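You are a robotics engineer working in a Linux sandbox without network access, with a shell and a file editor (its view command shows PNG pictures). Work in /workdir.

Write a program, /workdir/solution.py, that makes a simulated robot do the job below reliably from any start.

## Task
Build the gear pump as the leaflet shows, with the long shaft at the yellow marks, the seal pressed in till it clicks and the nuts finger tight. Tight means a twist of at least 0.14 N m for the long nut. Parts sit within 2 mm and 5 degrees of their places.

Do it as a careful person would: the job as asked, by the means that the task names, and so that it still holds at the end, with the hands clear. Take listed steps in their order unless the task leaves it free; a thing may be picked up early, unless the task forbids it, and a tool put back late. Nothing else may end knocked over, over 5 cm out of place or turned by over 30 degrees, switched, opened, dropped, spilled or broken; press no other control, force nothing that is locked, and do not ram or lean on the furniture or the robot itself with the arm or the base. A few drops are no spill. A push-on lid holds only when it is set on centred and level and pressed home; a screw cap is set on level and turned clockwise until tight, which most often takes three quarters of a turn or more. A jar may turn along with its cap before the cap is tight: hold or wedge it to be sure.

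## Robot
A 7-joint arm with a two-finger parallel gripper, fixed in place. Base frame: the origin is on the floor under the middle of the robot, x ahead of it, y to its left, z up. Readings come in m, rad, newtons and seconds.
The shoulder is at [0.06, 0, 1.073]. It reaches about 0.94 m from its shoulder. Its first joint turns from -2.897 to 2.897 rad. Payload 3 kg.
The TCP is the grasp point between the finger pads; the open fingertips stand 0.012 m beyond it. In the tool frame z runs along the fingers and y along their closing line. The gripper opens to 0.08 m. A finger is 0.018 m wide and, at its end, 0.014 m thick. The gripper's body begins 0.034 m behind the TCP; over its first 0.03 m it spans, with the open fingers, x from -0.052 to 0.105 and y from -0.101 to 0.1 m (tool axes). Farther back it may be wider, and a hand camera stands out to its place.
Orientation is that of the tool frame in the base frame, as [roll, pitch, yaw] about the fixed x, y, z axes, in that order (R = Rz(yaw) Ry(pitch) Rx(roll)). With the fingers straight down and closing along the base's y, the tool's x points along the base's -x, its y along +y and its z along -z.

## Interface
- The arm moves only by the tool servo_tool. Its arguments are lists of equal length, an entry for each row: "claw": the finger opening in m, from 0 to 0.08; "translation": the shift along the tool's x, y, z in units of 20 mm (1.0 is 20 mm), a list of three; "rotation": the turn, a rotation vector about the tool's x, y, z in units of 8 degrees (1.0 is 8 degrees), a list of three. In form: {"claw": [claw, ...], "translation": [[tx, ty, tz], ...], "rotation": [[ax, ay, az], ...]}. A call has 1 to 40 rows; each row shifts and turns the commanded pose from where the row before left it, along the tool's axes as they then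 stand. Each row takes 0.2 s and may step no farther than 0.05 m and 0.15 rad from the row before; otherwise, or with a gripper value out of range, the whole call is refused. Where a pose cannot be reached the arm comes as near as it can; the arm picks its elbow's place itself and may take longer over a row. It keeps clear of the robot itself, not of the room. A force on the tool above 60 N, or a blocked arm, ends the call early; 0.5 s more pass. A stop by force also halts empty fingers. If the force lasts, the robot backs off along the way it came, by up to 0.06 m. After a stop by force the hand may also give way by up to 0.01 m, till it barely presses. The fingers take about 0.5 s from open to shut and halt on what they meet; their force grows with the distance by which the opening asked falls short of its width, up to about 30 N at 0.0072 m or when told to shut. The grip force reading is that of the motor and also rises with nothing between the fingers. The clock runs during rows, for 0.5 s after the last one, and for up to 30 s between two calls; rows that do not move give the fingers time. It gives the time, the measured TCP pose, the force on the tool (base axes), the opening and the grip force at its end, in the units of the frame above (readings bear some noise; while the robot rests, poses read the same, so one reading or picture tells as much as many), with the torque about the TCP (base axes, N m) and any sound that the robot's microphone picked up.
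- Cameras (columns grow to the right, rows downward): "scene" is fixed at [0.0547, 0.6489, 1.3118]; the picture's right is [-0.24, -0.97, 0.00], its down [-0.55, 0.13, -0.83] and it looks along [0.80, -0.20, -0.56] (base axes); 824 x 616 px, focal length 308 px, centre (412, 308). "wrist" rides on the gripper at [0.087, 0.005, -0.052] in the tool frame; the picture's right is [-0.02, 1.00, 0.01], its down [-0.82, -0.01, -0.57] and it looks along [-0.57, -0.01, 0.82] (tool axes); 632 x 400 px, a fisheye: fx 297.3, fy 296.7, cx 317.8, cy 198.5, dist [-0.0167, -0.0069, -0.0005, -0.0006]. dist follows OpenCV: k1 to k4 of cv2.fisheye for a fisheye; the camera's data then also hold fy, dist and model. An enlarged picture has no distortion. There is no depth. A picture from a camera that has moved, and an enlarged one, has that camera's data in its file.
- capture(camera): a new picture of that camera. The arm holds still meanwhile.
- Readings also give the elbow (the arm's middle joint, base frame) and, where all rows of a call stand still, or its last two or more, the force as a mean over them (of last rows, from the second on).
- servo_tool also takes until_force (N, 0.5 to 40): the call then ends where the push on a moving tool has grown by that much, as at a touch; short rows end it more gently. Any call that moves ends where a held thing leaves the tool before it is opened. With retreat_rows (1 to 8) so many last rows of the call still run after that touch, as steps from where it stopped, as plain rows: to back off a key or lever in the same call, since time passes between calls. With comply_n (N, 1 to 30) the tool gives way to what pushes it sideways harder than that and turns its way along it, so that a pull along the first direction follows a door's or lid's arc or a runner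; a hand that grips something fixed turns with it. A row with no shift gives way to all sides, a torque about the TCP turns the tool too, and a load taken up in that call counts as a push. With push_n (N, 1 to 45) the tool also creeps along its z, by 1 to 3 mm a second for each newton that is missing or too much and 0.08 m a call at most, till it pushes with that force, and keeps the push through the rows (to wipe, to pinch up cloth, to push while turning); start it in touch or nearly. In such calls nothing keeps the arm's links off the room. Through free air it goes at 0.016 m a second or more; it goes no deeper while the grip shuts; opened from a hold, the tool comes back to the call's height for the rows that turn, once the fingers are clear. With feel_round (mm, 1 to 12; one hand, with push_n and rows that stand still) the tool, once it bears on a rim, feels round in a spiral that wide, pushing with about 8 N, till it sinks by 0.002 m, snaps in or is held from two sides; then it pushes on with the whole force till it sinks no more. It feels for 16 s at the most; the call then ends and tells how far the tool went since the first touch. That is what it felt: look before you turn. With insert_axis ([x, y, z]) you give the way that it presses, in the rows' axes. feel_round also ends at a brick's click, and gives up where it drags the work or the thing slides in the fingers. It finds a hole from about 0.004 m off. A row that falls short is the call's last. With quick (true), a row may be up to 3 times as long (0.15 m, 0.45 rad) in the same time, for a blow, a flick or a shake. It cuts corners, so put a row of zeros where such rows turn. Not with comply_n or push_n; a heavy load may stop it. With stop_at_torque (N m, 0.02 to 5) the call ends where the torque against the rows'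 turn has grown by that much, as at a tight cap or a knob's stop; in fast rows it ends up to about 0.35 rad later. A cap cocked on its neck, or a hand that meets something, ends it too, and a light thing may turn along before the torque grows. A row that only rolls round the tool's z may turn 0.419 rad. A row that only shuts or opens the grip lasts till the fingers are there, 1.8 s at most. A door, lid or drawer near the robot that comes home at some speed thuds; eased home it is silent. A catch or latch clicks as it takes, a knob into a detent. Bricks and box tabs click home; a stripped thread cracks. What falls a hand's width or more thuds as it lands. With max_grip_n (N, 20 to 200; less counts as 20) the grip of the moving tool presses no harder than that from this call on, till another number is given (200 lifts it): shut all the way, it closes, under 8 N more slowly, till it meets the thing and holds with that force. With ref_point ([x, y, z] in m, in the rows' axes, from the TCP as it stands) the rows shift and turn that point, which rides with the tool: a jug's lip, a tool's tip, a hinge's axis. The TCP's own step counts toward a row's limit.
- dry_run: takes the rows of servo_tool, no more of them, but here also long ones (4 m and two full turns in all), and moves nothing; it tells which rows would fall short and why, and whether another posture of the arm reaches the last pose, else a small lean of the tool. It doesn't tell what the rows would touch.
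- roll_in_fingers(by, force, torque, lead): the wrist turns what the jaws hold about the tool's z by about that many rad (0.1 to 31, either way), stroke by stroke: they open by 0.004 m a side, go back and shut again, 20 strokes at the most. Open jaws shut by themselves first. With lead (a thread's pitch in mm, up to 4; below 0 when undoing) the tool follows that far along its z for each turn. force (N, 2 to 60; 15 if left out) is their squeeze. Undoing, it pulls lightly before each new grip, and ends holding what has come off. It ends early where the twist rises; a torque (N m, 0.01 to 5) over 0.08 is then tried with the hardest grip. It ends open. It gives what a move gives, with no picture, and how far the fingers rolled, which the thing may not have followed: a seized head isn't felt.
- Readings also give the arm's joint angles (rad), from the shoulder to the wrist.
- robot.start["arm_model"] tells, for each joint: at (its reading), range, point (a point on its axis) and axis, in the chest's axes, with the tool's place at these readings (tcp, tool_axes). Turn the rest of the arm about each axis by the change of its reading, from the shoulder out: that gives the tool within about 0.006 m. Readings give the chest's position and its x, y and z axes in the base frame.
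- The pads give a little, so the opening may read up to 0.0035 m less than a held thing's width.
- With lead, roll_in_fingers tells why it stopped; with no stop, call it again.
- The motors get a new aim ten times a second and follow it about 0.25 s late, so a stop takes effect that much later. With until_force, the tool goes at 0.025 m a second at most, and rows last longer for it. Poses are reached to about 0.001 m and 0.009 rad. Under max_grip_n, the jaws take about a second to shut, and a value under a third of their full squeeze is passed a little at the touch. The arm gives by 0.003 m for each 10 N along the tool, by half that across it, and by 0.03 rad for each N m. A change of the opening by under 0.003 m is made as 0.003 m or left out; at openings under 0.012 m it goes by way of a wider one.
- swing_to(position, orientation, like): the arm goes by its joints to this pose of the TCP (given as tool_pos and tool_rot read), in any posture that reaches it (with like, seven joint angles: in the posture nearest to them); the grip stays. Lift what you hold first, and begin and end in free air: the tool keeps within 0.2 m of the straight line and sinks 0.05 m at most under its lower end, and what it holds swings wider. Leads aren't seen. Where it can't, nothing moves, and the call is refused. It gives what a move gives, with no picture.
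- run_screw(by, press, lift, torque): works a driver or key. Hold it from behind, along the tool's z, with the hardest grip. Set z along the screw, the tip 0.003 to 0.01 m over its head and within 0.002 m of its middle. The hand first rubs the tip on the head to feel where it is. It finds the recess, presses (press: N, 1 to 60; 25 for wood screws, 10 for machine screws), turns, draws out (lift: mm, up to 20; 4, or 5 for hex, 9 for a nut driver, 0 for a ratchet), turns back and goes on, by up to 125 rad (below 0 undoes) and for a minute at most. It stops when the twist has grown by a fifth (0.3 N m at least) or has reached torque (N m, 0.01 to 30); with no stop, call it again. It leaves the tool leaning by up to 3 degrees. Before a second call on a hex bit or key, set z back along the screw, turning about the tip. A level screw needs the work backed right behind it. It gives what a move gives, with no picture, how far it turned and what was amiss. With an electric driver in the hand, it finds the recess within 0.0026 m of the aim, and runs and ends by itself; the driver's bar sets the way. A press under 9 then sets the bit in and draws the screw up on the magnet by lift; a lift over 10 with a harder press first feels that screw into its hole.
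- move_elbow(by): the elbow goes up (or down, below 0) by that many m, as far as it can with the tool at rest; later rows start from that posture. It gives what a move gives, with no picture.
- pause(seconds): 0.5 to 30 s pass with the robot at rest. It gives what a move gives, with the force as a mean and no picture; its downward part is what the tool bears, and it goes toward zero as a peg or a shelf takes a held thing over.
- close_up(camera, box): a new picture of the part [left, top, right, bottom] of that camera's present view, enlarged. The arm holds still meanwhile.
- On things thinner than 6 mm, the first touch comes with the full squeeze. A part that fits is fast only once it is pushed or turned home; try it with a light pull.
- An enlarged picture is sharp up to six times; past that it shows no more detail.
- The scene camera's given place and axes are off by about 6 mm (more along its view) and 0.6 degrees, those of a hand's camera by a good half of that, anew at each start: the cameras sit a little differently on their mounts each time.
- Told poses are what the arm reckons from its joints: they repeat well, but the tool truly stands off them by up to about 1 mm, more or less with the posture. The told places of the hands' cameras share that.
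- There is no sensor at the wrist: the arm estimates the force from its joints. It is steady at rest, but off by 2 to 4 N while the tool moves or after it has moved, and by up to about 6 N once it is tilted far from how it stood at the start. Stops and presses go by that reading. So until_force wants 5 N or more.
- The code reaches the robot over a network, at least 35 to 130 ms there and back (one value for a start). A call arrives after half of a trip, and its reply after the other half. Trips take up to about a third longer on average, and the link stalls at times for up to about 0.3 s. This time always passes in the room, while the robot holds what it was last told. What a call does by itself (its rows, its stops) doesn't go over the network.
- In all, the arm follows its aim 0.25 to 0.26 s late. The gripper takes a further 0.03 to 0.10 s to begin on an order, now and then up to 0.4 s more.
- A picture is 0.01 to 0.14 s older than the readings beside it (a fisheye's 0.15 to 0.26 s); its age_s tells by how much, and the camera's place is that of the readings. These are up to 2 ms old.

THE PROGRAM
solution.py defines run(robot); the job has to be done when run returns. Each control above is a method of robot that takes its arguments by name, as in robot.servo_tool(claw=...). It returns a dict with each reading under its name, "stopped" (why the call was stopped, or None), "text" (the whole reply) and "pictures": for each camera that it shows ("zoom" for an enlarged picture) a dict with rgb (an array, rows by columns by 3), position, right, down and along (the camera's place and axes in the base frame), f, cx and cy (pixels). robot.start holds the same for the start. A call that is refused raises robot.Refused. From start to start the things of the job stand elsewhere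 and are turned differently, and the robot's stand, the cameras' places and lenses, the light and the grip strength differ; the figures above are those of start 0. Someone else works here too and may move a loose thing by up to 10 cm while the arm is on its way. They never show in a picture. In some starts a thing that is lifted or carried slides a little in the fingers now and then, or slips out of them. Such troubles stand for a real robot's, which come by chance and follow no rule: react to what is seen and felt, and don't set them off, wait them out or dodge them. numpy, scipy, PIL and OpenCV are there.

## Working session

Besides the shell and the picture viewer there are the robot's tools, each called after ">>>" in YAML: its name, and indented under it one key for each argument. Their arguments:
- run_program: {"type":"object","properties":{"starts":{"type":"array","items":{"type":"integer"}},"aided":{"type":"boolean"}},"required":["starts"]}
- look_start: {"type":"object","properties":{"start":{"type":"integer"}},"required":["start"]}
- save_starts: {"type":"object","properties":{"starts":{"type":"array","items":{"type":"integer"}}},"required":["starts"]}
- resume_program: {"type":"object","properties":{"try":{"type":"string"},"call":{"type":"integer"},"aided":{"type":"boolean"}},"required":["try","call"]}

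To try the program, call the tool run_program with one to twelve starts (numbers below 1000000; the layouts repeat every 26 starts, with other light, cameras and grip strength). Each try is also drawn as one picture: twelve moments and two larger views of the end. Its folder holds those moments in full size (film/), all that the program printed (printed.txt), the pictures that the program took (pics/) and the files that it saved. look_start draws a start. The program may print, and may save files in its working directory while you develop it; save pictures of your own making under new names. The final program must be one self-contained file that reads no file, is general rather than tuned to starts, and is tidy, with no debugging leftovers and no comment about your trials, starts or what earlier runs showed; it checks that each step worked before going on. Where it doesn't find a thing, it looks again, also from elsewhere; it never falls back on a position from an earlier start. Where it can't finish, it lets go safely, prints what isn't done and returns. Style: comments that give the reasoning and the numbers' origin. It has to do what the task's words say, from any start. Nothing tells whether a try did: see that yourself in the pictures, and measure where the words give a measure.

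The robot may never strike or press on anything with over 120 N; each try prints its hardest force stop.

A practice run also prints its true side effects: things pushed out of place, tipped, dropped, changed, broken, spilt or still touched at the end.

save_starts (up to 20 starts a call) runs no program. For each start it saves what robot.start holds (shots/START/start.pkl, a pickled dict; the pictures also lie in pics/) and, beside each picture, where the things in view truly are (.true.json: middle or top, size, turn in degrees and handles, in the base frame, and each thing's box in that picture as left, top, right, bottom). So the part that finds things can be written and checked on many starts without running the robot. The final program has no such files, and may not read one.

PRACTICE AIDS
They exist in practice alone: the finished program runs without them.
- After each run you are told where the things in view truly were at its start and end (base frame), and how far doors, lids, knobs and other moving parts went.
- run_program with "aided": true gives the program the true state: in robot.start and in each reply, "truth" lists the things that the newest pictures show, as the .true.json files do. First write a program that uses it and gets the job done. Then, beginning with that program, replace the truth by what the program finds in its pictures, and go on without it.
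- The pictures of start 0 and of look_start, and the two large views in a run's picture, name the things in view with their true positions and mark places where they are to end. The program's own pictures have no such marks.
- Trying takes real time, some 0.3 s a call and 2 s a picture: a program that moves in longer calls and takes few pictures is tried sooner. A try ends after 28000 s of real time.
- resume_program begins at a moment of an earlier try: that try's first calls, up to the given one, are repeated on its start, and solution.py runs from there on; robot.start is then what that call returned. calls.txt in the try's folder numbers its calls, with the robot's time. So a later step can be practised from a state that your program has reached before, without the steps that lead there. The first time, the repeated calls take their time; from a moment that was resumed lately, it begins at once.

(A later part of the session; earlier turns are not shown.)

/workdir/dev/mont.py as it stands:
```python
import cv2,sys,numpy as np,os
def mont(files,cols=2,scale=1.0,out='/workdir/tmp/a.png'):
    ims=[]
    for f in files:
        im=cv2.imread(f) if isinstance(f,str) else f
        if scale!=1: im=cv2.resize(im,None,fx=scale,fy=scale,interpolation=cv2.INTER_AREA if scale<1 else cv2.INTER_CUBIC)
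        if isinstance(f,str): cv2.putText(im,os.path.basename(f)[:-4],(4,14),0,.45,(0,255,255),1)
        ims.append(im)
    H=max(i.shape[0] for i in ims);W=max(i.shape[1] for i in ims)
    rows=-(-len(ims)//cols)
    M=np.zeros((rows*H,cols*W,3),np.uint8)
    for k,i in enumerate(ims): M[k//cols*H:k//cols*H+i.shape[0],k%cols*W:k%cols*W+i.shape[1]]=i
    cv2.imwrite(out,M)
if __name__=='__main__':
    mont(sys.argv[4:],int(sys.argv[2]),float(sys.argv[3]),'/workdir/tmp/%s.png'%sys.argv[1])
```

View /workdir/tmp/a.png

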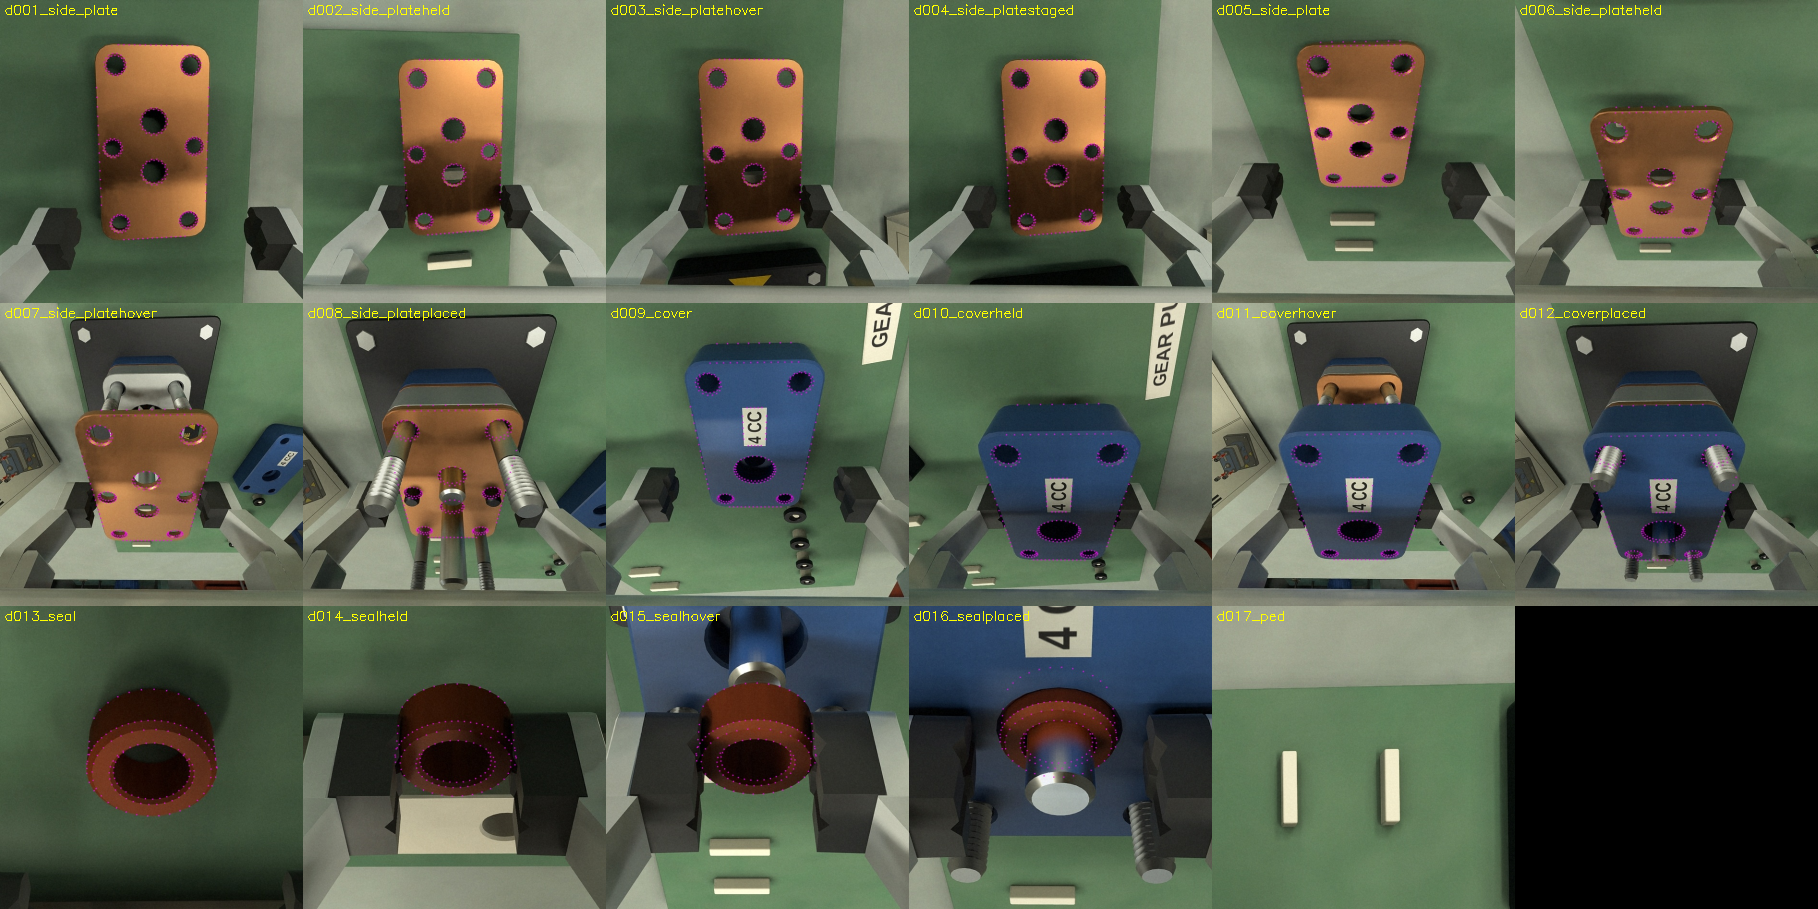

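```bash
cd /workdir && ls -la . src dev && cat src/10_geometry.py src/20_shapes.py
```

```text
.:
total 72
drwxr-xr-x  9 agent agent  4096 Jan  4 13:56 .
drwxr-xr-x 22 root  root   4096 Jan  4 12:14 ..
drwxr-xr-x  2 agent agent  4096 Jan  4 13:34 dev
drwxr-xr-x  2 agent agent  4096 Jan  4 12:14 pics
drwxr-xr-x 43 agent agent  4096 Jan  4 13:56 runs
drwxr-xr-x 31 agent agent  4096 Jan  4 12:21 shots
-rw-r--r--  1 agent agent 28900 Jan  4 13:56 solution.py
drwxr-xr-x  2 agent agent  4096 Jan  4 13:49 src
drwxr-xr-x  3 agent agent  4096 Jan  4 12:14 start0
drwxr-xr-x  2 agent agent  4096 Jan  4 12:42 tmp

dev:
total 60
drwxr-xr-x 2 agent agent  4096 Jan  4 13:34 .
drwxr-xr-x 9 agent agent  4096 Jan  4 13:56 ..
-rw-r--r-- 1 agent agent  4297 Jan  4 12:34 base.py
-rw-r--r-- 1 agent agent 10265 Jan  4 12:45 core.py
-rw-r--r-- 1 agent agent   802 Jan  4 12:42 data.py
-rw-r--r-- 1 agent agent  4204 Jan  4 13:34 exp.py
-rw-r--r-- 1 agent agent  1246 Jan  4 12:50 lib.py
-rwxr-xr-x 1 agent agent    70 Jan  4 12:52 mk.sh
-rw-r--r-- 1 agent agent   791 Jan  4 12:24 mont.py
-rwxr-xr-x 1 agent agent   187 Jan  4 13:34 show.sh
-rw-r--r-- 1 agent agent  2377 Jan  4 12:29 vis0.py

src:
total 36
drwxr-xr-x 2 agent agent 4096 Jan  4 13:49 .
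drwxr-xr-x 9 agent agent 4096 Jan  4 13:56 ..
-rw-r--r-- 1 agent agent 2270 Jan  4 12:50 10_geometry.py
-rw-r--r-- 1 agent agent 5545 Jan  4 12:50 20_shapes.py
-rw-r--r-- 1 agent agent 8073 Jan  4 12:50 30_vision.py
-rw-r--r-- 1 agent agent 7460 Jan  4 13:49 40_arm.py
import itertools

import cv2
import numpy as np
from numpy.linalg import norm
from scipy.optimize import least_squares
from scipy.spatial.transform import Rotation

# ------------------------------------------------------------------ geometry

X, Y, Z = np.eye(3)


def rot(vector):
    return cv2.Rodrigues(np.asarray(vector, float))[0]


def rotvec(R):
    return Rotation.from_matrix(R).as_rotvec()


def unit(v):
    return v / np.maximum(norm(v, axis=-1, keepdims=True), 1e-12)


def heading(v):
    return np.arctan2(v[1], v[0])


def angle(a, b):
    return np.arctan2(norm(np.cross(a, b)), a @ b)


def wrap(a, period=2 * np.pi):
    return (a + period / 2) % period - period / 2


def aligning(a, b):
    """The shortest turn that takes direction a to direction b."""
    return rot(unit(np.cross(a, b)) * angle(a, b))


def down(yaw, pitch=0.0, roll=0.0):
    """Tool axes: fingers down, the camera's side toward yaw, then leant about the tool's y and x."""
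    return rot(Z * yaw) @ rot(X * np.pi) @ rot(Y * pitch) @ rot(X * roll)


def grid(*axes):
    return np.stack(np.meshgrid(*axes, indexing="ij"), -1).reshape(-1, len(axes)).astype(float)


def span(low, high, step):
    return np.linspace(low, high, int(np.ceil((high - low) / step)) + 1)


class Pose:
    """A rigid placement; `pose @ points` and `pose @ pose` apply it, `pose + shift` moves it."""

    def __init__(self, p=(0, 0, 0), R=np.eye(3)):
        self.p, self.R = np.array(p, float), np.array(R, float)

    def __matmul__(self, other):
        if isinstance(other, Pose):
            return Pose(self @ other.p, self.R @ other.R)
        return self.p + np.asarray(other, float) @ self.R.T

    def __add__(self, shift):
        return Pose(self.p + shift, self.R)

    @property
    def axis(self):
        return self.R[:, 2]

    def inv(self):
        return Pose(-self.p @ self.R, self.R.T)

    def turned(self, vector):
        """Turned about its own axes."""
        return Pose(self.p, self.R @ rot(vector))

    def nudged(self, x):
        """Moved in its own axes by x[:3] mm and x[3:6] mrad (units of like effect, for fitting)."""
        return self @ Pose(x[:3], rot(np.asarray(x[3:6]) / 1000))

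    def twist(self):
        return np.r_[self.p, rotvec(self.R) * 1000]


# ------------------------------------------------------------------ the kit
# Dimensions were measured on rectified close-ups of the kit at its largest size. A kit is scaled as
# a whole, and the scale is measured on the jig. A part's frame has its origin in the part's middle.
#
# An outline is an array with a row for each sample of an edge: its point, its tangent, two normals
# that both must face the camera for it to show, and, for the flank of a cylinder, a signed radius
# (the point is then on the axis).

STUDS = [(u, v) for v in (19, -19) for u in (-42, 42)]
BORES = [(-13.5, 0), (13.5, 0)]  # the first is the one that both yellow marks point at
DOWEL_HOLES = [(0, 21.5), (0, -21.5)]
STUD_TOP, MAT, TABLE = 62.5, -42.0, -50.0  # heights over the rear cover's face
MARKS = np.array([[(-26.2, -54.1), (-0.8, -54.1), (-13.5, -34.8)], [(-75.1, -16.2), (-75.1, 16.2), (-54.8, 0)]])
MARK_HEIGHT = -25.7


def edge(points, tangents, first=Z, second=None, radius=0.0):
    columns = np.broadcast_arrays(points, tangents, first, first if second is None else second)
    return np.c_[np.hstack(columns), np.full(len(points), radius)]


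def spokes(n, phase=0.5):
    a = (np.arange(n) + phase) * 2 * np.pi / n
    return np.c_[np.cos(a), np.sin(a), np.zeros(n)]


def circle(centre, r, n=24):
    return edge(centre + spokes(n) * r, np.cross(Z, spokes(n)))


def hole(centre, r, chamfer, n=24):
    out = spokes(n, 0)
    throat = edge(centre + out * r - Z * chamfer, np.cross(Z, out), Z, unit(Z - out))
    return np.r_[circle(centre, r + chamfer, n), throat]


def rod_end(z, r, chamfer, n=24):
    out = spokes(2 * n, 0.25)
    shoulder = out * r + Z * (z - chamfer), np.cross(Z, out)
    return np.r_[circle(Z * z, r - chamfer, n), edge(*shoulder, unit(Z + out))[::2], edge(*shoulder, out)[1::2]]


def flanks(r, low, high, n):
    return np.vstack([edge(np.linspace(low, high, n)[:, None] * Z, Z, radius=side * r) for side in (1, -1)])


def polygon(corners, z, n, margin=0.2, lean=0.0):
    """The straight sides of a level polygon; lean turns the face that they bound outward."""
    corners = np.c_[np.asarray(corners)[:, :2], np.full(len(corners), z)]
    sides = []
    for a, b in zip(corners, np.roll(corners, -1, 0)):
        out = unit(np.cross(b - a, Z))
        out *= np.sign(out @ (a - corners.mean(0)))
        points = a + np.linspace(margin, 1 - margin, n)[:, None] * (b - a)
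        sides.append(edge(points, unit(b - a), Z * np.cos(lean) + out * np.sin(lean)))
    return np.vstack(sides)


def rectangle(u, v):
    return np.array([(u, v), (-u, v), (-u, -v), (u, -v)])


def both_ends(*outlines):
    top = np.vstack(outlines)
    return np.r_[top, top * np.r_[np.tile([1, 1, -1], 4), 1]]


def ring_outline(height, outer, outer_chamfer, inner, inner_chamfer):
    ends = both_ends(rod_end(height / 2, outer, outer_chamfer, 32), hole(Z * height / 2, inner, inner_chamfer, 32))
    return np.r_[ends, flanks(outer, -height / 3, height / 3, int(height / 2))]


def nut_outline():
    corner = spokes(6, 0)
    ribs = [edge(corner * 7.5 + Z * z, Z, corner) for z in span(-5, 5, 2)]
    ends = both_ends(hole(Z * 7, 4.3, 0.65), polygon(corner * 7.0, 7, 5),
                     polygon(corner * 7.5, 6.55, 3, lean=np.pi / 4), polygon(corner * 7.5, 6.55, 4, lean=np.pi / 2))
    return np.vstack([ends] + ribs)


def slab_outline(height, *holes):
    z = height / 2
    holes = [hole(np.r_[at, z], r, 0.8, 16 if r < 10 else 32) for places, r in ((STUDS, 4.5),) + holes for at in places]
    return np.vstack(holes + [polygon(rectangle(51.45, 28.5), z, 14),
                              polygon(rectangle(52, 29), 0.6 - z, 8, lean=np.pi / 2)])


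def housing_outline():
    rims = [hole(np.r_[at, 10], 16.4, 0.8, 40) for at in BORES]
    eight = [rim[rim[:, 0] * np.sign(at[0]) > 2] for rim, at in zip(rims, BORES)]
    return np.vstack([slab_outline(20, (DOWEL_HOLES, 4.2))] + eight)


def cover_outline():
    label = polygon(rectangle(12, 5.5) + (18, 0), 11, 5)
    return np.r_[slab_outline(22, (BORES[:1], 10.9)), label]


def gear_outline(height):
    foot, face = -height / 2, 36.7 - height / 2
    flank = np.array([(9.6, 1.5, face), (11.8, 1.72, face), (13.2, 1.65, face), (14.4, 1.2, face), (15.6, 0.55, face)])
    half = edge((flank[1:] + flank[:-1]) / 2, unit(np.diff(flank, axis=0)))
    tooth = np.r_[half, half * np.r_[np.tile([1, -1, 1], 4), 1]]
    teeth = [edge(tooth[:, :3] @ R.T, tooth[:, 3:6] @ R.T) for R in (rot(Z * k * np.pi / 5) for k in range(10))]
    return np.vstack(teeth + [rod_end(-foot, 6, 1.2, 32), flanks(6, face + 3, -foot - 3, 10)])


def jig_outline():
    parts = [circle(np.r_[at, 0], 9.9, 48) for at in BORES] + [circle(np.r_[at, 0], 4.85) for at in DOWEL_HOLES]
    parts += [circle(np.r_[at, STUD_TOP], 3.0) for at in STUDS]
    parts += [polygon(spokes(6, 0)[:, :2] * 5.5 + at, -24.65, 3) for at in rectangle(69, 49)]  # bolt heads
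    return np.vstack(parts + [polygon(mark, MARK_HEIGHT, 12) for mark in MARKS])


def scaled(outline, scale):
    return outline * np.r_[[scale] * 3, [1] * 9, scale]


OUTLINES = {
    "bush": ring_outline(13.5, 9, 0.75, 6.2, 0.7),
    "dowel": np.r_[both_ends(rod_end(24, 4, 1)), flanks(4, -21, 21, 16)],
    "side plate": slab_outline(4, (DOWEL_HOLES, 4.2), (BORES, 6.3)),
    "housing": housing_outline(),
    "drive gear": gear_outline(76),
    "idler gear": gear_outline(53.6),
    "cover": cover_outline(),
    "seal": ring_outline(10, 10.75, 1.0, 6.3, 0.65),
    "washer": ring_outline(4, 9, 0.35, 4.4, 0.55),
    "nut": nut_outline(),
}
```

```bash
cd /workdir && cat src/30_vision.py src/40_arm.py
```

```text
# ------------------------------------------------------------------ vision

DIRECTIONS = 8  # edge directions told apart, 22.5 degrees each


def camera_pose(picture):
    u, _, vt = np.linalg.svd(np.c_[picture["right"], picture["down"], picture["along"]])
    return Pose(np.array(picture["position"]) * 1000, u @ vt)


def showing(outline, eye):
    """The points and tangents of an outline that show from eye, given in the outline's frame."""
    points, tangents, radius = outline[:, :3], outline[:, 3:6], outline[:, 12:]
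    sight = unit(eye - points)
    across = np.cross(tangents, sight)
    # A face within 12 degrees of edge-on is too narrow for its two edges to be told apart.
    facing = np.minimum((outline[:, 6:9] * sight).sum(1), (outline[:, 9:12] * sight).sum(1))
    shows = np.where(radius[:, 0] == 0, facing, norm(across, axis=1)) > 0.2
    return (points + unit(across) * radius)[shows], tangents[shows]


class View:
    """An enlarged picture: these have no distortion, so a pinhole describes them."""

    def __init__(self, picture, correction):
        self.rgb = picture["rgb"]
        self.told = camera_pose(picture)
        self.pose = self.told.nudged(correction)
        self.f = picture["f"]
        self.centre = np.array([picture["cx"], picture["cy"]]) - 0.5
        self.size = np.array(self.rgb.shape[1::-1])
        self.smooth = cv2.GaussianBlur(self.rgb.astype(np.float32), (0, 0), 0.8)
        self.pyramid = []

    def project(self, points):
        q = (points - self.pose.p) @ self.pose.R
        return self.centre + self.f * q[..., :2] / np.maximum(q[..., 2:], 1)

    def rays(self, pixels):
        return np.c_[(pixels - self.centre) / self.f, np.ones(len(pixels))] @ self.pose.R.T

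    def inside(self, pixels, margin=4):
        return ((pixels > margin) & (pixels < self.size - 1 - margin)).all(-1)

    def colours(self, pixels):
        at = pixels.astype(np.float32).reshape(-1, pixels.shape[-2], 2)
        found = cv2.remap(self.smooth, at, None, cv2.INTER_CUBIC, borderMode=cv2.BORDER_REPLICATE)
        return found.reshape(pixels.shape[:-1] + (3,))

    def edge_map(self, level):
        """For each direction, how surely (0 to 255) such an edge runs within about 2**level pixels."""
        if not self.pyramid:
            gx, gy = (cv2.Sobel(self.smooth, -1, dx, 1 - dx, scale=0.25) for dx in (1, 0))
            xx, xy, yy = (cv2.transform(a * b, np.full((1, 3), 1 / 3)) for a, b in ((gx, gx), (gx, gy), (gy, gy)))
            faint = 16 + 6 * np.median((xx + yy)[::4, ::4])  # most pixels are blank, so their median is the grain
            layers = []
            for a in np.arange(DIRECTIONS) * 2 * np.pi / DIRECTIONS:
                match = (np.cos(a) * (yy - xx) - 2 * np.sin(a) * xy).clip(0) / (xx + yy + faint)
                layers.append((255 * match ** 2).astype(np.uint8))
            for _ in range(7):
                self.pyramid.append(np.array([cv2.GaussianBlur(m, (3, 3), 0) for m in layers]))
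                layers = [cv2.dilate(m, np.ones((3, 3)))[::2, ::2] for m in layers]
        return self.pyramid[level]

    def agreement(self, pixels, directions, tolerance):
        """The share of an outline (last axis) that lies within about tolerance pixels of a like edge."""
        level = int(np.clip(np.round(np.log2(max(tolerance, 1))), 0, 6))
        edges = self.edge_map(level)
        at = (pixels / 2 ** level + 0.5).astype(np.int32).clip(0, np.array(edges.shape[:0:-1]) - 1)
        return (edges[directions, at[..., 1], at[..., 0]] * self.inside(pixels)).mean(-1) / 255

    def trace(self, pose, points, tangents):
        """Where the points of a placed outline fall, and which way its edges run there."""
        pixels = self.project(pose @ points)
        return pixels, unit(self.project(pose @ (points + tangents * 0.05)) - pixels)

    def nearest_edges(self, pixels, normals, reach):
        """How far along each normal the nearest edge lies, in pixels; NaN where there is none."""
        steps = np.arange(-reach - 1.5, reach + 1.6, 0.5)
        profile = self.colours(pixels[:, None] + normals[:, None] * steps[:, None])
        slope = np.sqrt(((profile[:, 2:] - profile[:, :-2]) ** 2).mean(2))
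        before, here, after = slope[:, :-2], slope[:, 1:-1], slope[:, 2:]
        peaks = (here >= before) & (here > after) & (here > 2) & self.inside(pixels)[:, None]
        offsets = steps[2:-2] + 0.25 * (before - after) / np.minimum(before - 2 * here + after, -1e-6)
        best = np.arange(len(pixels)), (peaks * np.sqrt(here) * np.exp(-(steps[2:-2] / reach) ** 2)).argmax(1)
        return np.where(peaks[best], offsets[best], np.nan)


def direction_bins(along):
    return np.round(np.arctan2(along[:, 1], along[:, 0]) / np.pi * DIRECTIONS).astype(int) % DIRECTIONS


def visible(views, pose, outline):
    return [(view, *showing(outline, pose.inv() @ view.pose.p)) for view in views]


def match(views, pose, outline, tolerance=1):
    """How well (0 to 1) the outline at this pose fits the view in which it fits worst."""
    shares = []
    for view, points, tangents in visible(views, pose, outline):
        pixels, along = view.trace(pose, points, tangents)
        shares.append(view.agreement(pixels, direction_bins(along), tolerance) if len(points) else 0.0)
    return min(shares)


def search(views, pose, outline, spread, samples):
    """The best pose in a cloud that shrinks round its best members (the cross-entropy method)."""
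    random = np.random.default_rng(0)
    cloud = random.normal(size=(samples, 6)) * spread
    centre = np.zeros(6)
    for _ in range(12):
        turns = Rotation.from_rotvec(cloud[:, 3:] / 1000).as_matrix()
        score, blur = -0.002 * ((cloud / spread) ** 2).sum(1), 0
        for view, points, tangents in visible(views, pose.nudged(centre), outline):
            if len(points):
                some = random.permutation(len(points))[:120]
                along = view.trace(pose.nudged(centre), points[some], tangents[some])[1]
                pixels = view.project(pose @ (points[some] @ turns.transpose(0, 2, 1) + cloud[:, None, :3]))
                scatter = pixels[:50].std(0).mean()
                score += view.agreement(pixels, direction_bins(along), scatter / 4) / len(views)
                blur = max(blur, scatter)
        best = cloud[np.argsort(-score)[:max(20, samples // 40)]]
        centre = best[0]
        if blur < 1.5:
            break
        steps = random.normal(size=(samples, len(best))) @ (best - best.mean(0)) / np.sqrt(len(best))
        cloud = best[random.integers(len(best) // 2, size=samples)] + 0.7 * steps
        cloud[0] = centre
    return pose.nudged(centre)


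def polish(views, pose, outline, prior, spread):
    """Gauss-Newton on the distances to the nearest edges, with Cauchy weights against stray ones."""
    for reach in (3, 3, 2, 2, 1.5, 1.5):
        rows, errors = [np.diag(1 / spread)], [-(prior.inv() @ pose).twist() / spread]
        for view, points, tangents in visible(views, pose, outline):
            if len(points):
                pixels, along = view.trace(pose, points, tangents)
                normals = along[:, ::-1] * (1, -1)
                offsets = view.nearest_edges(pixels, normals, reach)
                slopes = [((view.project(pose.nudged(d * 0.01) @ points) - pixels) * normals).sum(1) for d in np.eye(6)]
                found = np.isfinite(offsets)
                weights = 1 / np.hypot(1, offsets[found] * 3 / reach)
                rows.append(np.array(slopes).T[found] * 100 * weights[:, None])
                errors.append(offsets[found] * weights)
        pose = pose.nudged(np.linalg.lstsq(np.vstack(rows), np.concatenate(errors), rcond=None)[0])
    return pose


def fit(views, guess, outline, spread, samples=1200):
    """The outline's pose and its match; spread is the guess's uncertainty, in mm and mrad in its own axes."""
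    spread = np.array(spread, float)
    pose = polish(views, search(views, guess, outline, spread, samples), outline, guess, spread)
    return pose, match(views, pose, outline)


# ------------------------------------------------------------------ the arm


class Trouble(Exception):
    """A step did not work; the message says what was seen or felt."""


class Arm:
    """The robot's controls in millimetres and whole poses."""

    def __init__(self, robot, start):
        self.robot = robot
        self.note(start)
        self.aim, self.claw = self.pose, min(80.0, self.width)
        self.lens = start["pictures"]["wrist"]
        self.mount = self.pose.inv() @ camera_pose(self.lens)
        self.correction = np.zeros(6)  # of the hand camera's told place, found by calibration
        model, chest = start["arm_model"], np.array(start["chest position"])
        self.home, self.limits, self.axes = (np.array(model[key]) for key in ("at", "range", "axis"))
        self.pivots = (np.array(model["point"]) + chest) * 1000
        self.tool_at_home = Pose((np.array(model["tcp"]) + chest) * 1000, np.array(model["tool_axes"]).T)
        self.shoulder = self.pivots[0]

    def note(self, reply):
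        self.reply = reply
        self.pose = Pose(np.array(reply["tool_pos"]) * 1000, Rotation.from_euler("xyz", reply["tool_rot"]).as_matrix())
        self.joints = np.array(reply["joint angles"])
        self.width = reply["grip_width"] * 1000
        self.force, self.moment = np.array(reply["contact_force"]), np.array(reply["moment"])
        return reply

    def kinematics(self, joints):
        """The tool's pose and the Jacobian, with lengths in units of 300 mm to weigh like angles."""
        link, axes, pivots = Pose(), [], []
        for axis, pivot, turn in zip(self.axes, self.pivots, joints - self.home):
            axes.append(link.R @ axis)
            pivots.append(link @ pivot)
            R = link.R @ rot(axis * turn)
            link = Pose(pivots[-1] - R @ pivot, R)
        tool = link @ self.tool_at_home
        return tool, np.c_[np.cross(axes, tool.p - pivots) / 300, axes].T

    def posture(self, pose):
        """Joint angles that reach the pose with the elbow upright, or None."""
        bearing = heading(pose.p - self.shoulder)
        middle = self.limits[6].mean()
        roll = wrap(bearing + np.pi / 2 - heading(pose.R[:, 1]) - middle) + middle
        joints, free = np.array([bearing, 0.5, 0, 1.7, 0, 0.9, roll]), [0, 1, 3, 4, 5, 6]
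        for _ in range(20):
            tool, jacobian = self.kinematics(joints)
            error = np.r_[(pose.p - tool.p) / 300, rotvec(pose.R @ tool.R.T)]
            if norm(error) < 1e-3:
                # The elbow is straight at 0.47 rad; near there the arm cannot follow small moves.
                within = (joints > self.limits[:, 0] + 0.1) & (joints < self.limits[:, 1] - 0.1)
                return joints if within.all() and joints[3] > 0.62 else None
            slopes = jacobian[:, free]
            step = np.linalg.solve(slopes.T @ slopes + 1e-4 * np.eye(6), slopes.T @ error)
            joints[free] += step / max(1, abs(step).max() / 0.4)
        return None

    def swing(self, pose):
        """By the joints, for long ways through free air: unlike rows, this keeps the elbow from drifting."""
        joints = self.posture(pose)
        if joints is None:
            raise Trouble("a pose is out of reach")
        angles = Rotation.from_matrix(pose.R).as_euler("xyz")
        self.note(self.robot.swing_to(position=(pose.p / 1000).tolist(), orientation=angles.tolist(), like=joints.tolist()))
        self.aim = self.pose if self.reply["stopped"] else pose
        return self.reply["stopped"]

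    def move(self, pose, step=20.0, turn=0.12, claw=None, rest=0, **options):
        """In a straight line, by rows of step mm and turn rad; returns why it stopped early, or None."""
        self.claw = self.claw if claw is None else float(np.clip(claw, 0, 80))
        shift, spin = pose.p - self.aim.p, rotvec(self.aim.R.T @ pose.R)
        n = int(np.clip(np.ceil(max(norm(shift) / step, norm(spin) / turn)), 1, 40 - rest))
        shifts = [(shift @ self.aim.R @ rot(spin * i / n) / n / 20).tolist() for i in range(n)]
        still = [[0, 0, 0]] * rest
        self.note(self.robot.servo_tool(claw=[self.claw / 1000] * (n + rest), translation=shifts + still,
                                        rotation=[(spin / n / np.radians(8)).tolist()] * n + still, **options))
        # Rows add to the commanded pose, which a stop or a yielding call resets to the measured one.
        yielded = self.reply["stopped"] or "push_n" in options or "comply_n" in options
        self.aim = self.pose if yielded else pose
        return self.reply["stopped"]

    def press(self, goal, limit, step=3.0):
        """Down the vertical through goal till there, or till limit newtons sink it no more; returns the way left.

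        Under load the arm gives as if it turned about its shoulder, 0.7 mm for each newton at full reach,
        which would cock whatever it pushes. So the aim leads by that turn, and what error is left is trimmed.
        """
        hinge = np.cross(Z, goal.p - self.shoulder)
        shift, spin, idle, stalls = np.zeros(3), np.zeros(3), self.force[2], 0
        left = self.pose.p[2] - goal.p[2]
        for _ in range(int(left / step) + 40):
            load = self.force[2] - idle
            if left < 0.4 or stalls == 3:
                break
            line = goal + Z * left
            error, twist = line.p - self.pose.p, rotvec(line.R @ self.pose.R.T)
            # The joints stick within 0.3 mm and 4 mrad; trimming that would only make them hunt.
            shift = (shift + 0.6 * (error - error.clip(-0.15, 0.15))).clip(-2.5, 2.5)
            spin = (spin + 0.5 * (twist - twist.clip(-0.004, 0.004))).clip(-0.015, 0.015)
            lag = self.pose.p[2] - self.aim.p[2]
            more = np.clip(0.5 * (limit - load), -step, min(step, left + 0.5))
            lead = lag + more if load > 4 else 0.0
            sag = rot(hinge * lead / (hinge @ hinge))
            aim = Pose(self.shoulder + sag @ (line.p - self.shoulder) + shift, rot(spin) @ sag @ line.R)
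            stopped = self.move(aim + Z * (lead - lag - more), step=3, rest=1)
            was, left = left, self.pose.p[2] - goal.p[2]
            stalls = stalls + 1 if self.force[2] - idle > limit - 3 and was - left < 0.2 else 0
            if stopped:
                break
        self.move(goal + Z * max(left, 0), step=5, rest=1)
        return left

    def jaws(self, opening, **options):
        self.move(self.aim, claw=opening, rest=3, **options)

    def rest(self, seconds=1.0):
        """The arm creeps for about a second after a move, and a picture is up to 0.26 s old."""
        self.note(self.robot.pause(seconds=seconds))

    def zoom(self, point, radius):
        """An enlarged picture from the hand camera of what lies within radius of the point."""
        lens = self.lens
        ray = (self.pose @ self.mount.nudged(self.correction)).inv() @ point
        off = angle(ray, Z)
        bent = off * (1 + np.dot(lens["dist"], off ** np.array([2, 4, 6, 8])))
        size = np.array([632, 400])
        half = np.clip(lens["f"] * np.arctan(radius / norm(ray)), size[0] / 12, size[1] / 2)  # sharp up to 6 times
        centre = (np.array([lens["cx"], lens["cy"]]) + lens["f"] * bent * unit(ray[:2])).clip(half, size - half)
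        reply = self.robot.close_up(camera="wrist", box=np.r_[centre - half, centre + half].astype(int).tolist())
        return View(reply["pictures"]["zoom"], self.correction)
```

```bash
cd /workdir && cat dev/exp.py dev/mk.sh dev/show.sh dev/lib.py; tail -60 solution.py
```

```text
import pickle,builtins,time
np.set_printoptions(precision=2,suppress=True,linewidth=200,legacy='1.25')
Pose.__repr__=lambda s:str(s.twist())
_log=open('log.txt','w')
def print(*a): builtins.print(*a,file=_log,flush=True)
NAMES={'journal bush':'bush','dowel pin':'dowel','gear housing':'housing','pump front cover':'cover','thick washer':'washer','shaft seal':'seal','long nut':'nut','side plate':'side plate','drive gear':'drive gear','idler gear':'idler gear'}
HEIGHT={'bush':13.5,'dowel':48,'housing':20,'cover':22,'washer':4,'seal':10,'nut':14,'side plate':4,'drive gear':76,'idler gear':53.6}
def extra(o):
    return ' | '.join(l for l in o['text'].split('\n') if not l.startswith('joints allow') and l.split(':')[0] not in ('mean force','t','tool_pos','tool_rot','contact_force','moment','grip_width','gripper_force','joint angles','elbow','chest position','chest axes'))[:700]
_n=[0]
def save(v,items,name):
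    im=np.ascontiguousarray(v.rgb[...,::-1])
    for pose,M in items:
        P,T=showing(M,pose.inv()@v.pose.p)
        for u in v.project(pose@P): cv2.circle(im,tuple(int(a) for a in (u*16).clip(-9999,99999)),12,(255,0,255),-1,cv2.LINE_AA,4)
    _n[0]+=1; cv2.imwrite('d%03d_%s.jpg'%(_n[0],name.replace(' ','_')),im)
class Exp:
    def __init__(s,robot):
        C=pickle.load(open('/workdir/runs/010_start0/cal.pkl','rb'))
        a=s.a=Arm(robot,C['start']); a.correction=C['fix']
        a.note(robot.pause(seconds=.5)); a.aim=a.pose; a.claw=min(80,a.width)
        s.J=Pose().nudged(C['J']); s.yaw=heading(s.J.R[:,0]); s.T={}
        for t in C['T']: s.T.setdefault(NAMES[t['name']],[]).append(Pose(np.array(t['centre'])*1000,rot(Z*np.radians(t['yaw']))))
    def say(s,tag):
        a=s.a; print(tag,'t',a.reply['t'],'J',s.J.inv()@a.pose.p,'err',(a.aim.inv()@a.pose),'F',a.force@s.J.R,'M',a.moment@s.J.R,'w %.1f'%a.width,a.reply['gripper_force'],extra(a.reply))
    def over(s,pose,z=125):
        a=s.a; h=s.J.p[2]+z
        if a.aim.p[2]<h-5: a.move(a.aim+Z*(h-a.aim.p[2]))
        a.swing(pose+Z*(h-pose.p[2]))
    def exact(s,pose,n=2,**kw):
        a=s.a; a.move(pose,rest=3,**kw)
        for i in range(n):
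            e=a.pose.inv()@pose
            if norm(e.p)<.15 and norm(rotvec(e.R))<.003: break
            a.move(a.aim@e,rest=3)
        print('   exact',pose.inv()@a.pose)
    def see(s,kind,P,sp=(2,2,2,5,5,60),name=''):
        v=s.a.zoom(P.p,max(25,HEIGHT[kind]*.7) if kind not in('cover','housing','side plate') else 70); Q,q=fit([v],P,OUTLINES[kind],sp); s.a.pose=v.told@s.a.mount.inv()
        print('see',kind,name,P.inv()@Q,'inJ',s.J.inv()@Q,round(q,2)); save(v,[(Q,OUTLINES[kind])],kind+name); return Q
    def jig(s):
        v=s.a.zoom(s.J.p,90); Q,q=fit([v],s.J,jig_outline(),(.5,.5,.5,2,2,2)); print('jig',s.J.inv()@Q,round(q,2)); save(v,[(Q,jig_outline())],'jig'); return Q
    def pick(s,kind,P,R,dz,opening,**kw):
        a=s.a; G=Pose(P.p+Z*dz,R); s.over(G); a.move(G+Z*30,claw=opening,rest=5)
        P=s.see(kind,P,(1,1,.3,5,5,30)); G=Pose(P.p+Z*dz,R)
        a.move(G,step=8,rest=2); a.jaws(0,**kw); s.say('shut')
        H=a.pose.inv()@P
        a.move(a.aim+Z*30,step=8,rest=4)
        return s.held(kind,H,'held')
    def held(s,kind,H,name):
        Q=s.see(kind,s.a.pose@H,(1,1,1,30,30,30),name); H=s.a.pose.inv()@Q; print('hand',H.p,H.axis*1000,H.R[:,0]*1000); return H
    def put(s,kind,H,seat,R,travel,opening,hover=8,spin=False,limit=15,step=3):
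        a=s.a; seat=s.J@seat
        Rt=lambda H: seat.R@H.R.T if spin else aligning(R@H.axis,seat.axis)@R
        G=Pose(seat.p-Rt(H)@H.p,Rt(H)); s.over(G,max(125,G.p[2]-s.J.p[2]+20)); a.move(G+Z*hover,step=10,rest=5)
        H=s.held(kind,H,'hover'); G=Pose(seat.p-Rt(H)@H.p,Rt(H))
        a.move(G+Z*3,step=3)
        s.press(G+Z*-travel,limit,step)
        if opening: a.jaws(opening); s.say('open'); a.rest()
    def press(s,G,limit,step=3):
        a=s.a; mv=a.move; L=[]
        def move(*k,**kw):
            r=mv(*k,**kw); d=(a.pose.p-G.p)@s.J.R; (a.force[2]>2.5 or extra(a.reply)) and print('  p',d.round(1),(rotvec(a.pose.R@G.R.T)@s.J.R*1000).round(),(a.force@s.J.R).round(),extra(a.reply)); return r
        a.move=move; left=a.press(G,limit,step); a.move=mv; print('left',left)
#!/bin/bash
cd /workdir; cat src/[1-4]*.py dev/exp.py - > solution.py
#!/bin/bash
cd /workdir; d=$(ls -d runs/* | tail -1); echo $d; tail -1 $d/calls.txt; sed 's/  */ /g; s/\. / /g; s/\.\]/]/g' $d/log.txt; python3 dev/mont.py a ${1:-6} ${2:-.48} $d/d0*.jpg
import glob,pickle,time,sys,base64
for _f in sorted(glob.glob('/workdir/src/[1-9]*.py')): exec(compile(open(_f).read(),_f,'exec'))
from mont import mont
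np.set_printoptions(precision=2,suppress=True,linewidth=200)
Pose.__repr__=lambda s:str(s.twist())
def unpack(p,fix):
    p=dict(p)
    if 'rgb' not in p: p['rgb']=cv2.imdecode(p['png'],1)
    return View(p,fix)
def draw(v,items,k=1,crop=None):
    im=cv2.resize(np.ascontiguousarray(v.rgb[...,::-1]),None,fx=k,fy=k,interpolation=cv2.INTER_CUBIC); U=[]
    for pose,M in items:
        P,T=showing(M,pose.inv()@v.pose.p)
        for u in v.proj(pose@P) if 0 else v.project(pose@P):
            U.append((u+.5)*k-.5); cv2.circle(im,tuple(int(a) for a in (U[-1]*16).clip(-9999,99999)),9,(255,0,255),-1,cv2.LINE_AA,4)
    if crop and U:
        U=np.array(U); c=(U.max(0)+U.min(0))/2; h=np.ptp(U,axis=0).max()*.65; z=crop/2/h
        im=cv2.warpAffine(im,np.array([[z,0,crop/2-z*c[0]],[0,z,crop/2-z*c[1]]]),(crop,crop),flags=cv2.INTER_AREA)
    return im
NAMES={'journal bush':'bush','dowel pin':'dowel','gear housing':'housing','pump front cover':'cover','thick washer':'washer','shaft seal':'seal','long nut':'nut','side plate':'side plate','drive gear':'drive gear','idler gear':'idler gear'}
        a=s.a; h=s.J.p[2]+z
        if a.aim.p[2]<h-5: a.move(a.aim+Z*(h-a.aim.p[2]))
        a.swing(pose+Z*(h-pose.p[2]))
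    def exact(s,pose,n=2,**kw):
        a=s.a; a.move(pose,rest=3,**kw)
        for i in range(n):
            e=a.pose.inv()@pose
            if norm(e.p)<.15 and norm(rotvec(e.R))<.003: break
            a.move(a.aim@e,rest=3)
        print('   exact',pose.inv()@a.pose)
    def see(s,kind,P,sp=(2,2,2,5,5,60),name=''):
        v=s.a.zoom(P.p,max(25,HEIGHT[kind]*.7) if kind not in('cover','housing','side plate') else 70); Q,q=fit([v],P,OUTLINES[kind],sp); s.a.pose=v.told@s.a.mount.inv()
        print('see',kind,name,P.inv()@Q,'inJ',s.J.inv()@Q,round(q,2)); save(v,[(Q,OUTLINES[kind])],kind+name); return Q
    def jig(s):
        v=s.a.zoom(s.J.p,90); Q,q=fit([v],s.J,jig_outline(),(.5,.5,.5,2,2,2)); print('jig',s.J.inv()@Q,round(q,2)); save(v,[(Q,jig_outline())],'jig'); return Q
    def pick(s,kind,P,R,dz,opening,**kw):
        a=s.a; G=Pose(P.p+Z*dz,R); s.over(G); a.move(G+Z*30,claw=opening,rest=5)
        P=s.see(kind,P,(1,1,.3,5,5,30)); G=Pose(P.p+Z*dz,R)
        a.move(G,step=8,rest=2); a.jaws(0,**kw); s.say('shut')
        H=a.pose.inv()@P
        a.move(a.aim+Z*30,step=8,rest=4)
        return s.held(kind,H,'held')
    def held(s,kind,H,name):
        Q=s.see(kind,s.a.pose@H,(1,1,1,30,30,30),name); H=s.a.pose.inv()@Q; print('hand',H.p,H.axis*1000,H.R[:,0]*1000); return H
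    def put(s,kind,H,seat,R,travel,opening,hover=8,spin=False,limit=15,step=3):
        a=s.a; seat=s.J@seat
        Rt=lambda H: seat.R@H.R.T if spin else aligning(R@H.axis,seat.axis)@R
        G=Pose(seat.p-Rt(H)@H.p,Rt(H)); s.over(G,max(125,G.p[2]-s.J.p[2]+20)); a.move(G+Z*hover,step=10,rest=5)
        H=s.held(kind,H,'hover'); G=Pose(seat.p-Rt(H)@H.p,Rt(H))
        a.move(G+Z*3,step=3)
        s.press(G+Z*-travel,limit,step)
        if opening: a.jaws(opening); s.say('open'); a.rest()
    def press(s,G,limit,step=3):
        a=s.a; mv=a.move; L=[]
        def move(*k,**kw):
            r=mv(*k,**kw); d=(a.pose.p-G.p)@s.J.R; (a.force[2]>2.5 or extra(a.reply)) and print('  p',d.round(1),(rotvec(a.pose.R@G.R.T)@s.J.R*1000).round(),(a.force@s.J.R).round(),extra(a.reply)); return r
        a.move=move; left=a.press(G,limit,step); a.move=mv; print('left',left)
def run(robot):
    e=Exp(robot); a=e.a; J=e.J; az=lambda P:heading(P.p-a.shoulder)
    P=e.T['side plate'][1]; g=Pose((30,0,11),rot(X*.1)@down(np.pi,.45,0))
    G=P@g; print(a.posture(G))
    e.over(G+Z*0,90); a.move(G+Z*30,claw=70,rest=5); P=e.see('side plate',P,(1,1,.3,5,5,30)); G=P@g
    a.move(G,step=8,rest=2); e.say('at'); a.jaws(0); e.say('shut'); H=a.pose.inv()@P
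    a.move(a.aim+Z*30,step=8,rest=4); H=e.held('side plate',H,'held')
    S=Pose((-172,3,-29.5))
    e.put('side plate',H,S,None,3,76,spin=True,limit=5,hover=15)
    P=e.see('side plate',J@S+Z*-2,(2,2,1,10,10,30),'staged')
    H=e.pick('side plate',P,down(heading(P.R[:,0])),8,76)
    e.put('side plate',H,Pose((0,0,65.5)),None,37,68,spin=True,step=4)
    e.see('side plate',J@Pose((0,0,26)),(.3,.3,5,10,10,1),'placed')
    P=e.T['cover'][0]
    H=e.pick('cover',P,down(heading(P.R[:,0])),6,76)
    e.put('cover',H,Pose((0,0,74)),None,35.5,68,spin=True,step=4)
    e.see('cover',J@Pose((0,0,39)),(.3,.3,5,10,10,1),'placed')
    H=e.pick('seal',e.T['seal'][0],down(e.yaw-np.pi/2),11,34)
    e.put('seal',H,Pose((-13.5,0,68)),down(e.yaw),16,32)
    e.see('seal',J@Pose((-13.5,0,52)),(.3,.3,5,10,10,1),'placed')
    a.move(a.aim+Z*40)
    R=down(e.yaw+np.pi/2,.6); a.swing(Pose(J@(-240,0,-40)-R@(a.mount@(0,-80,250)),R)); a.rest()
    save(a.zoom(J@(-175,12,-40),70),[],'ped')
```

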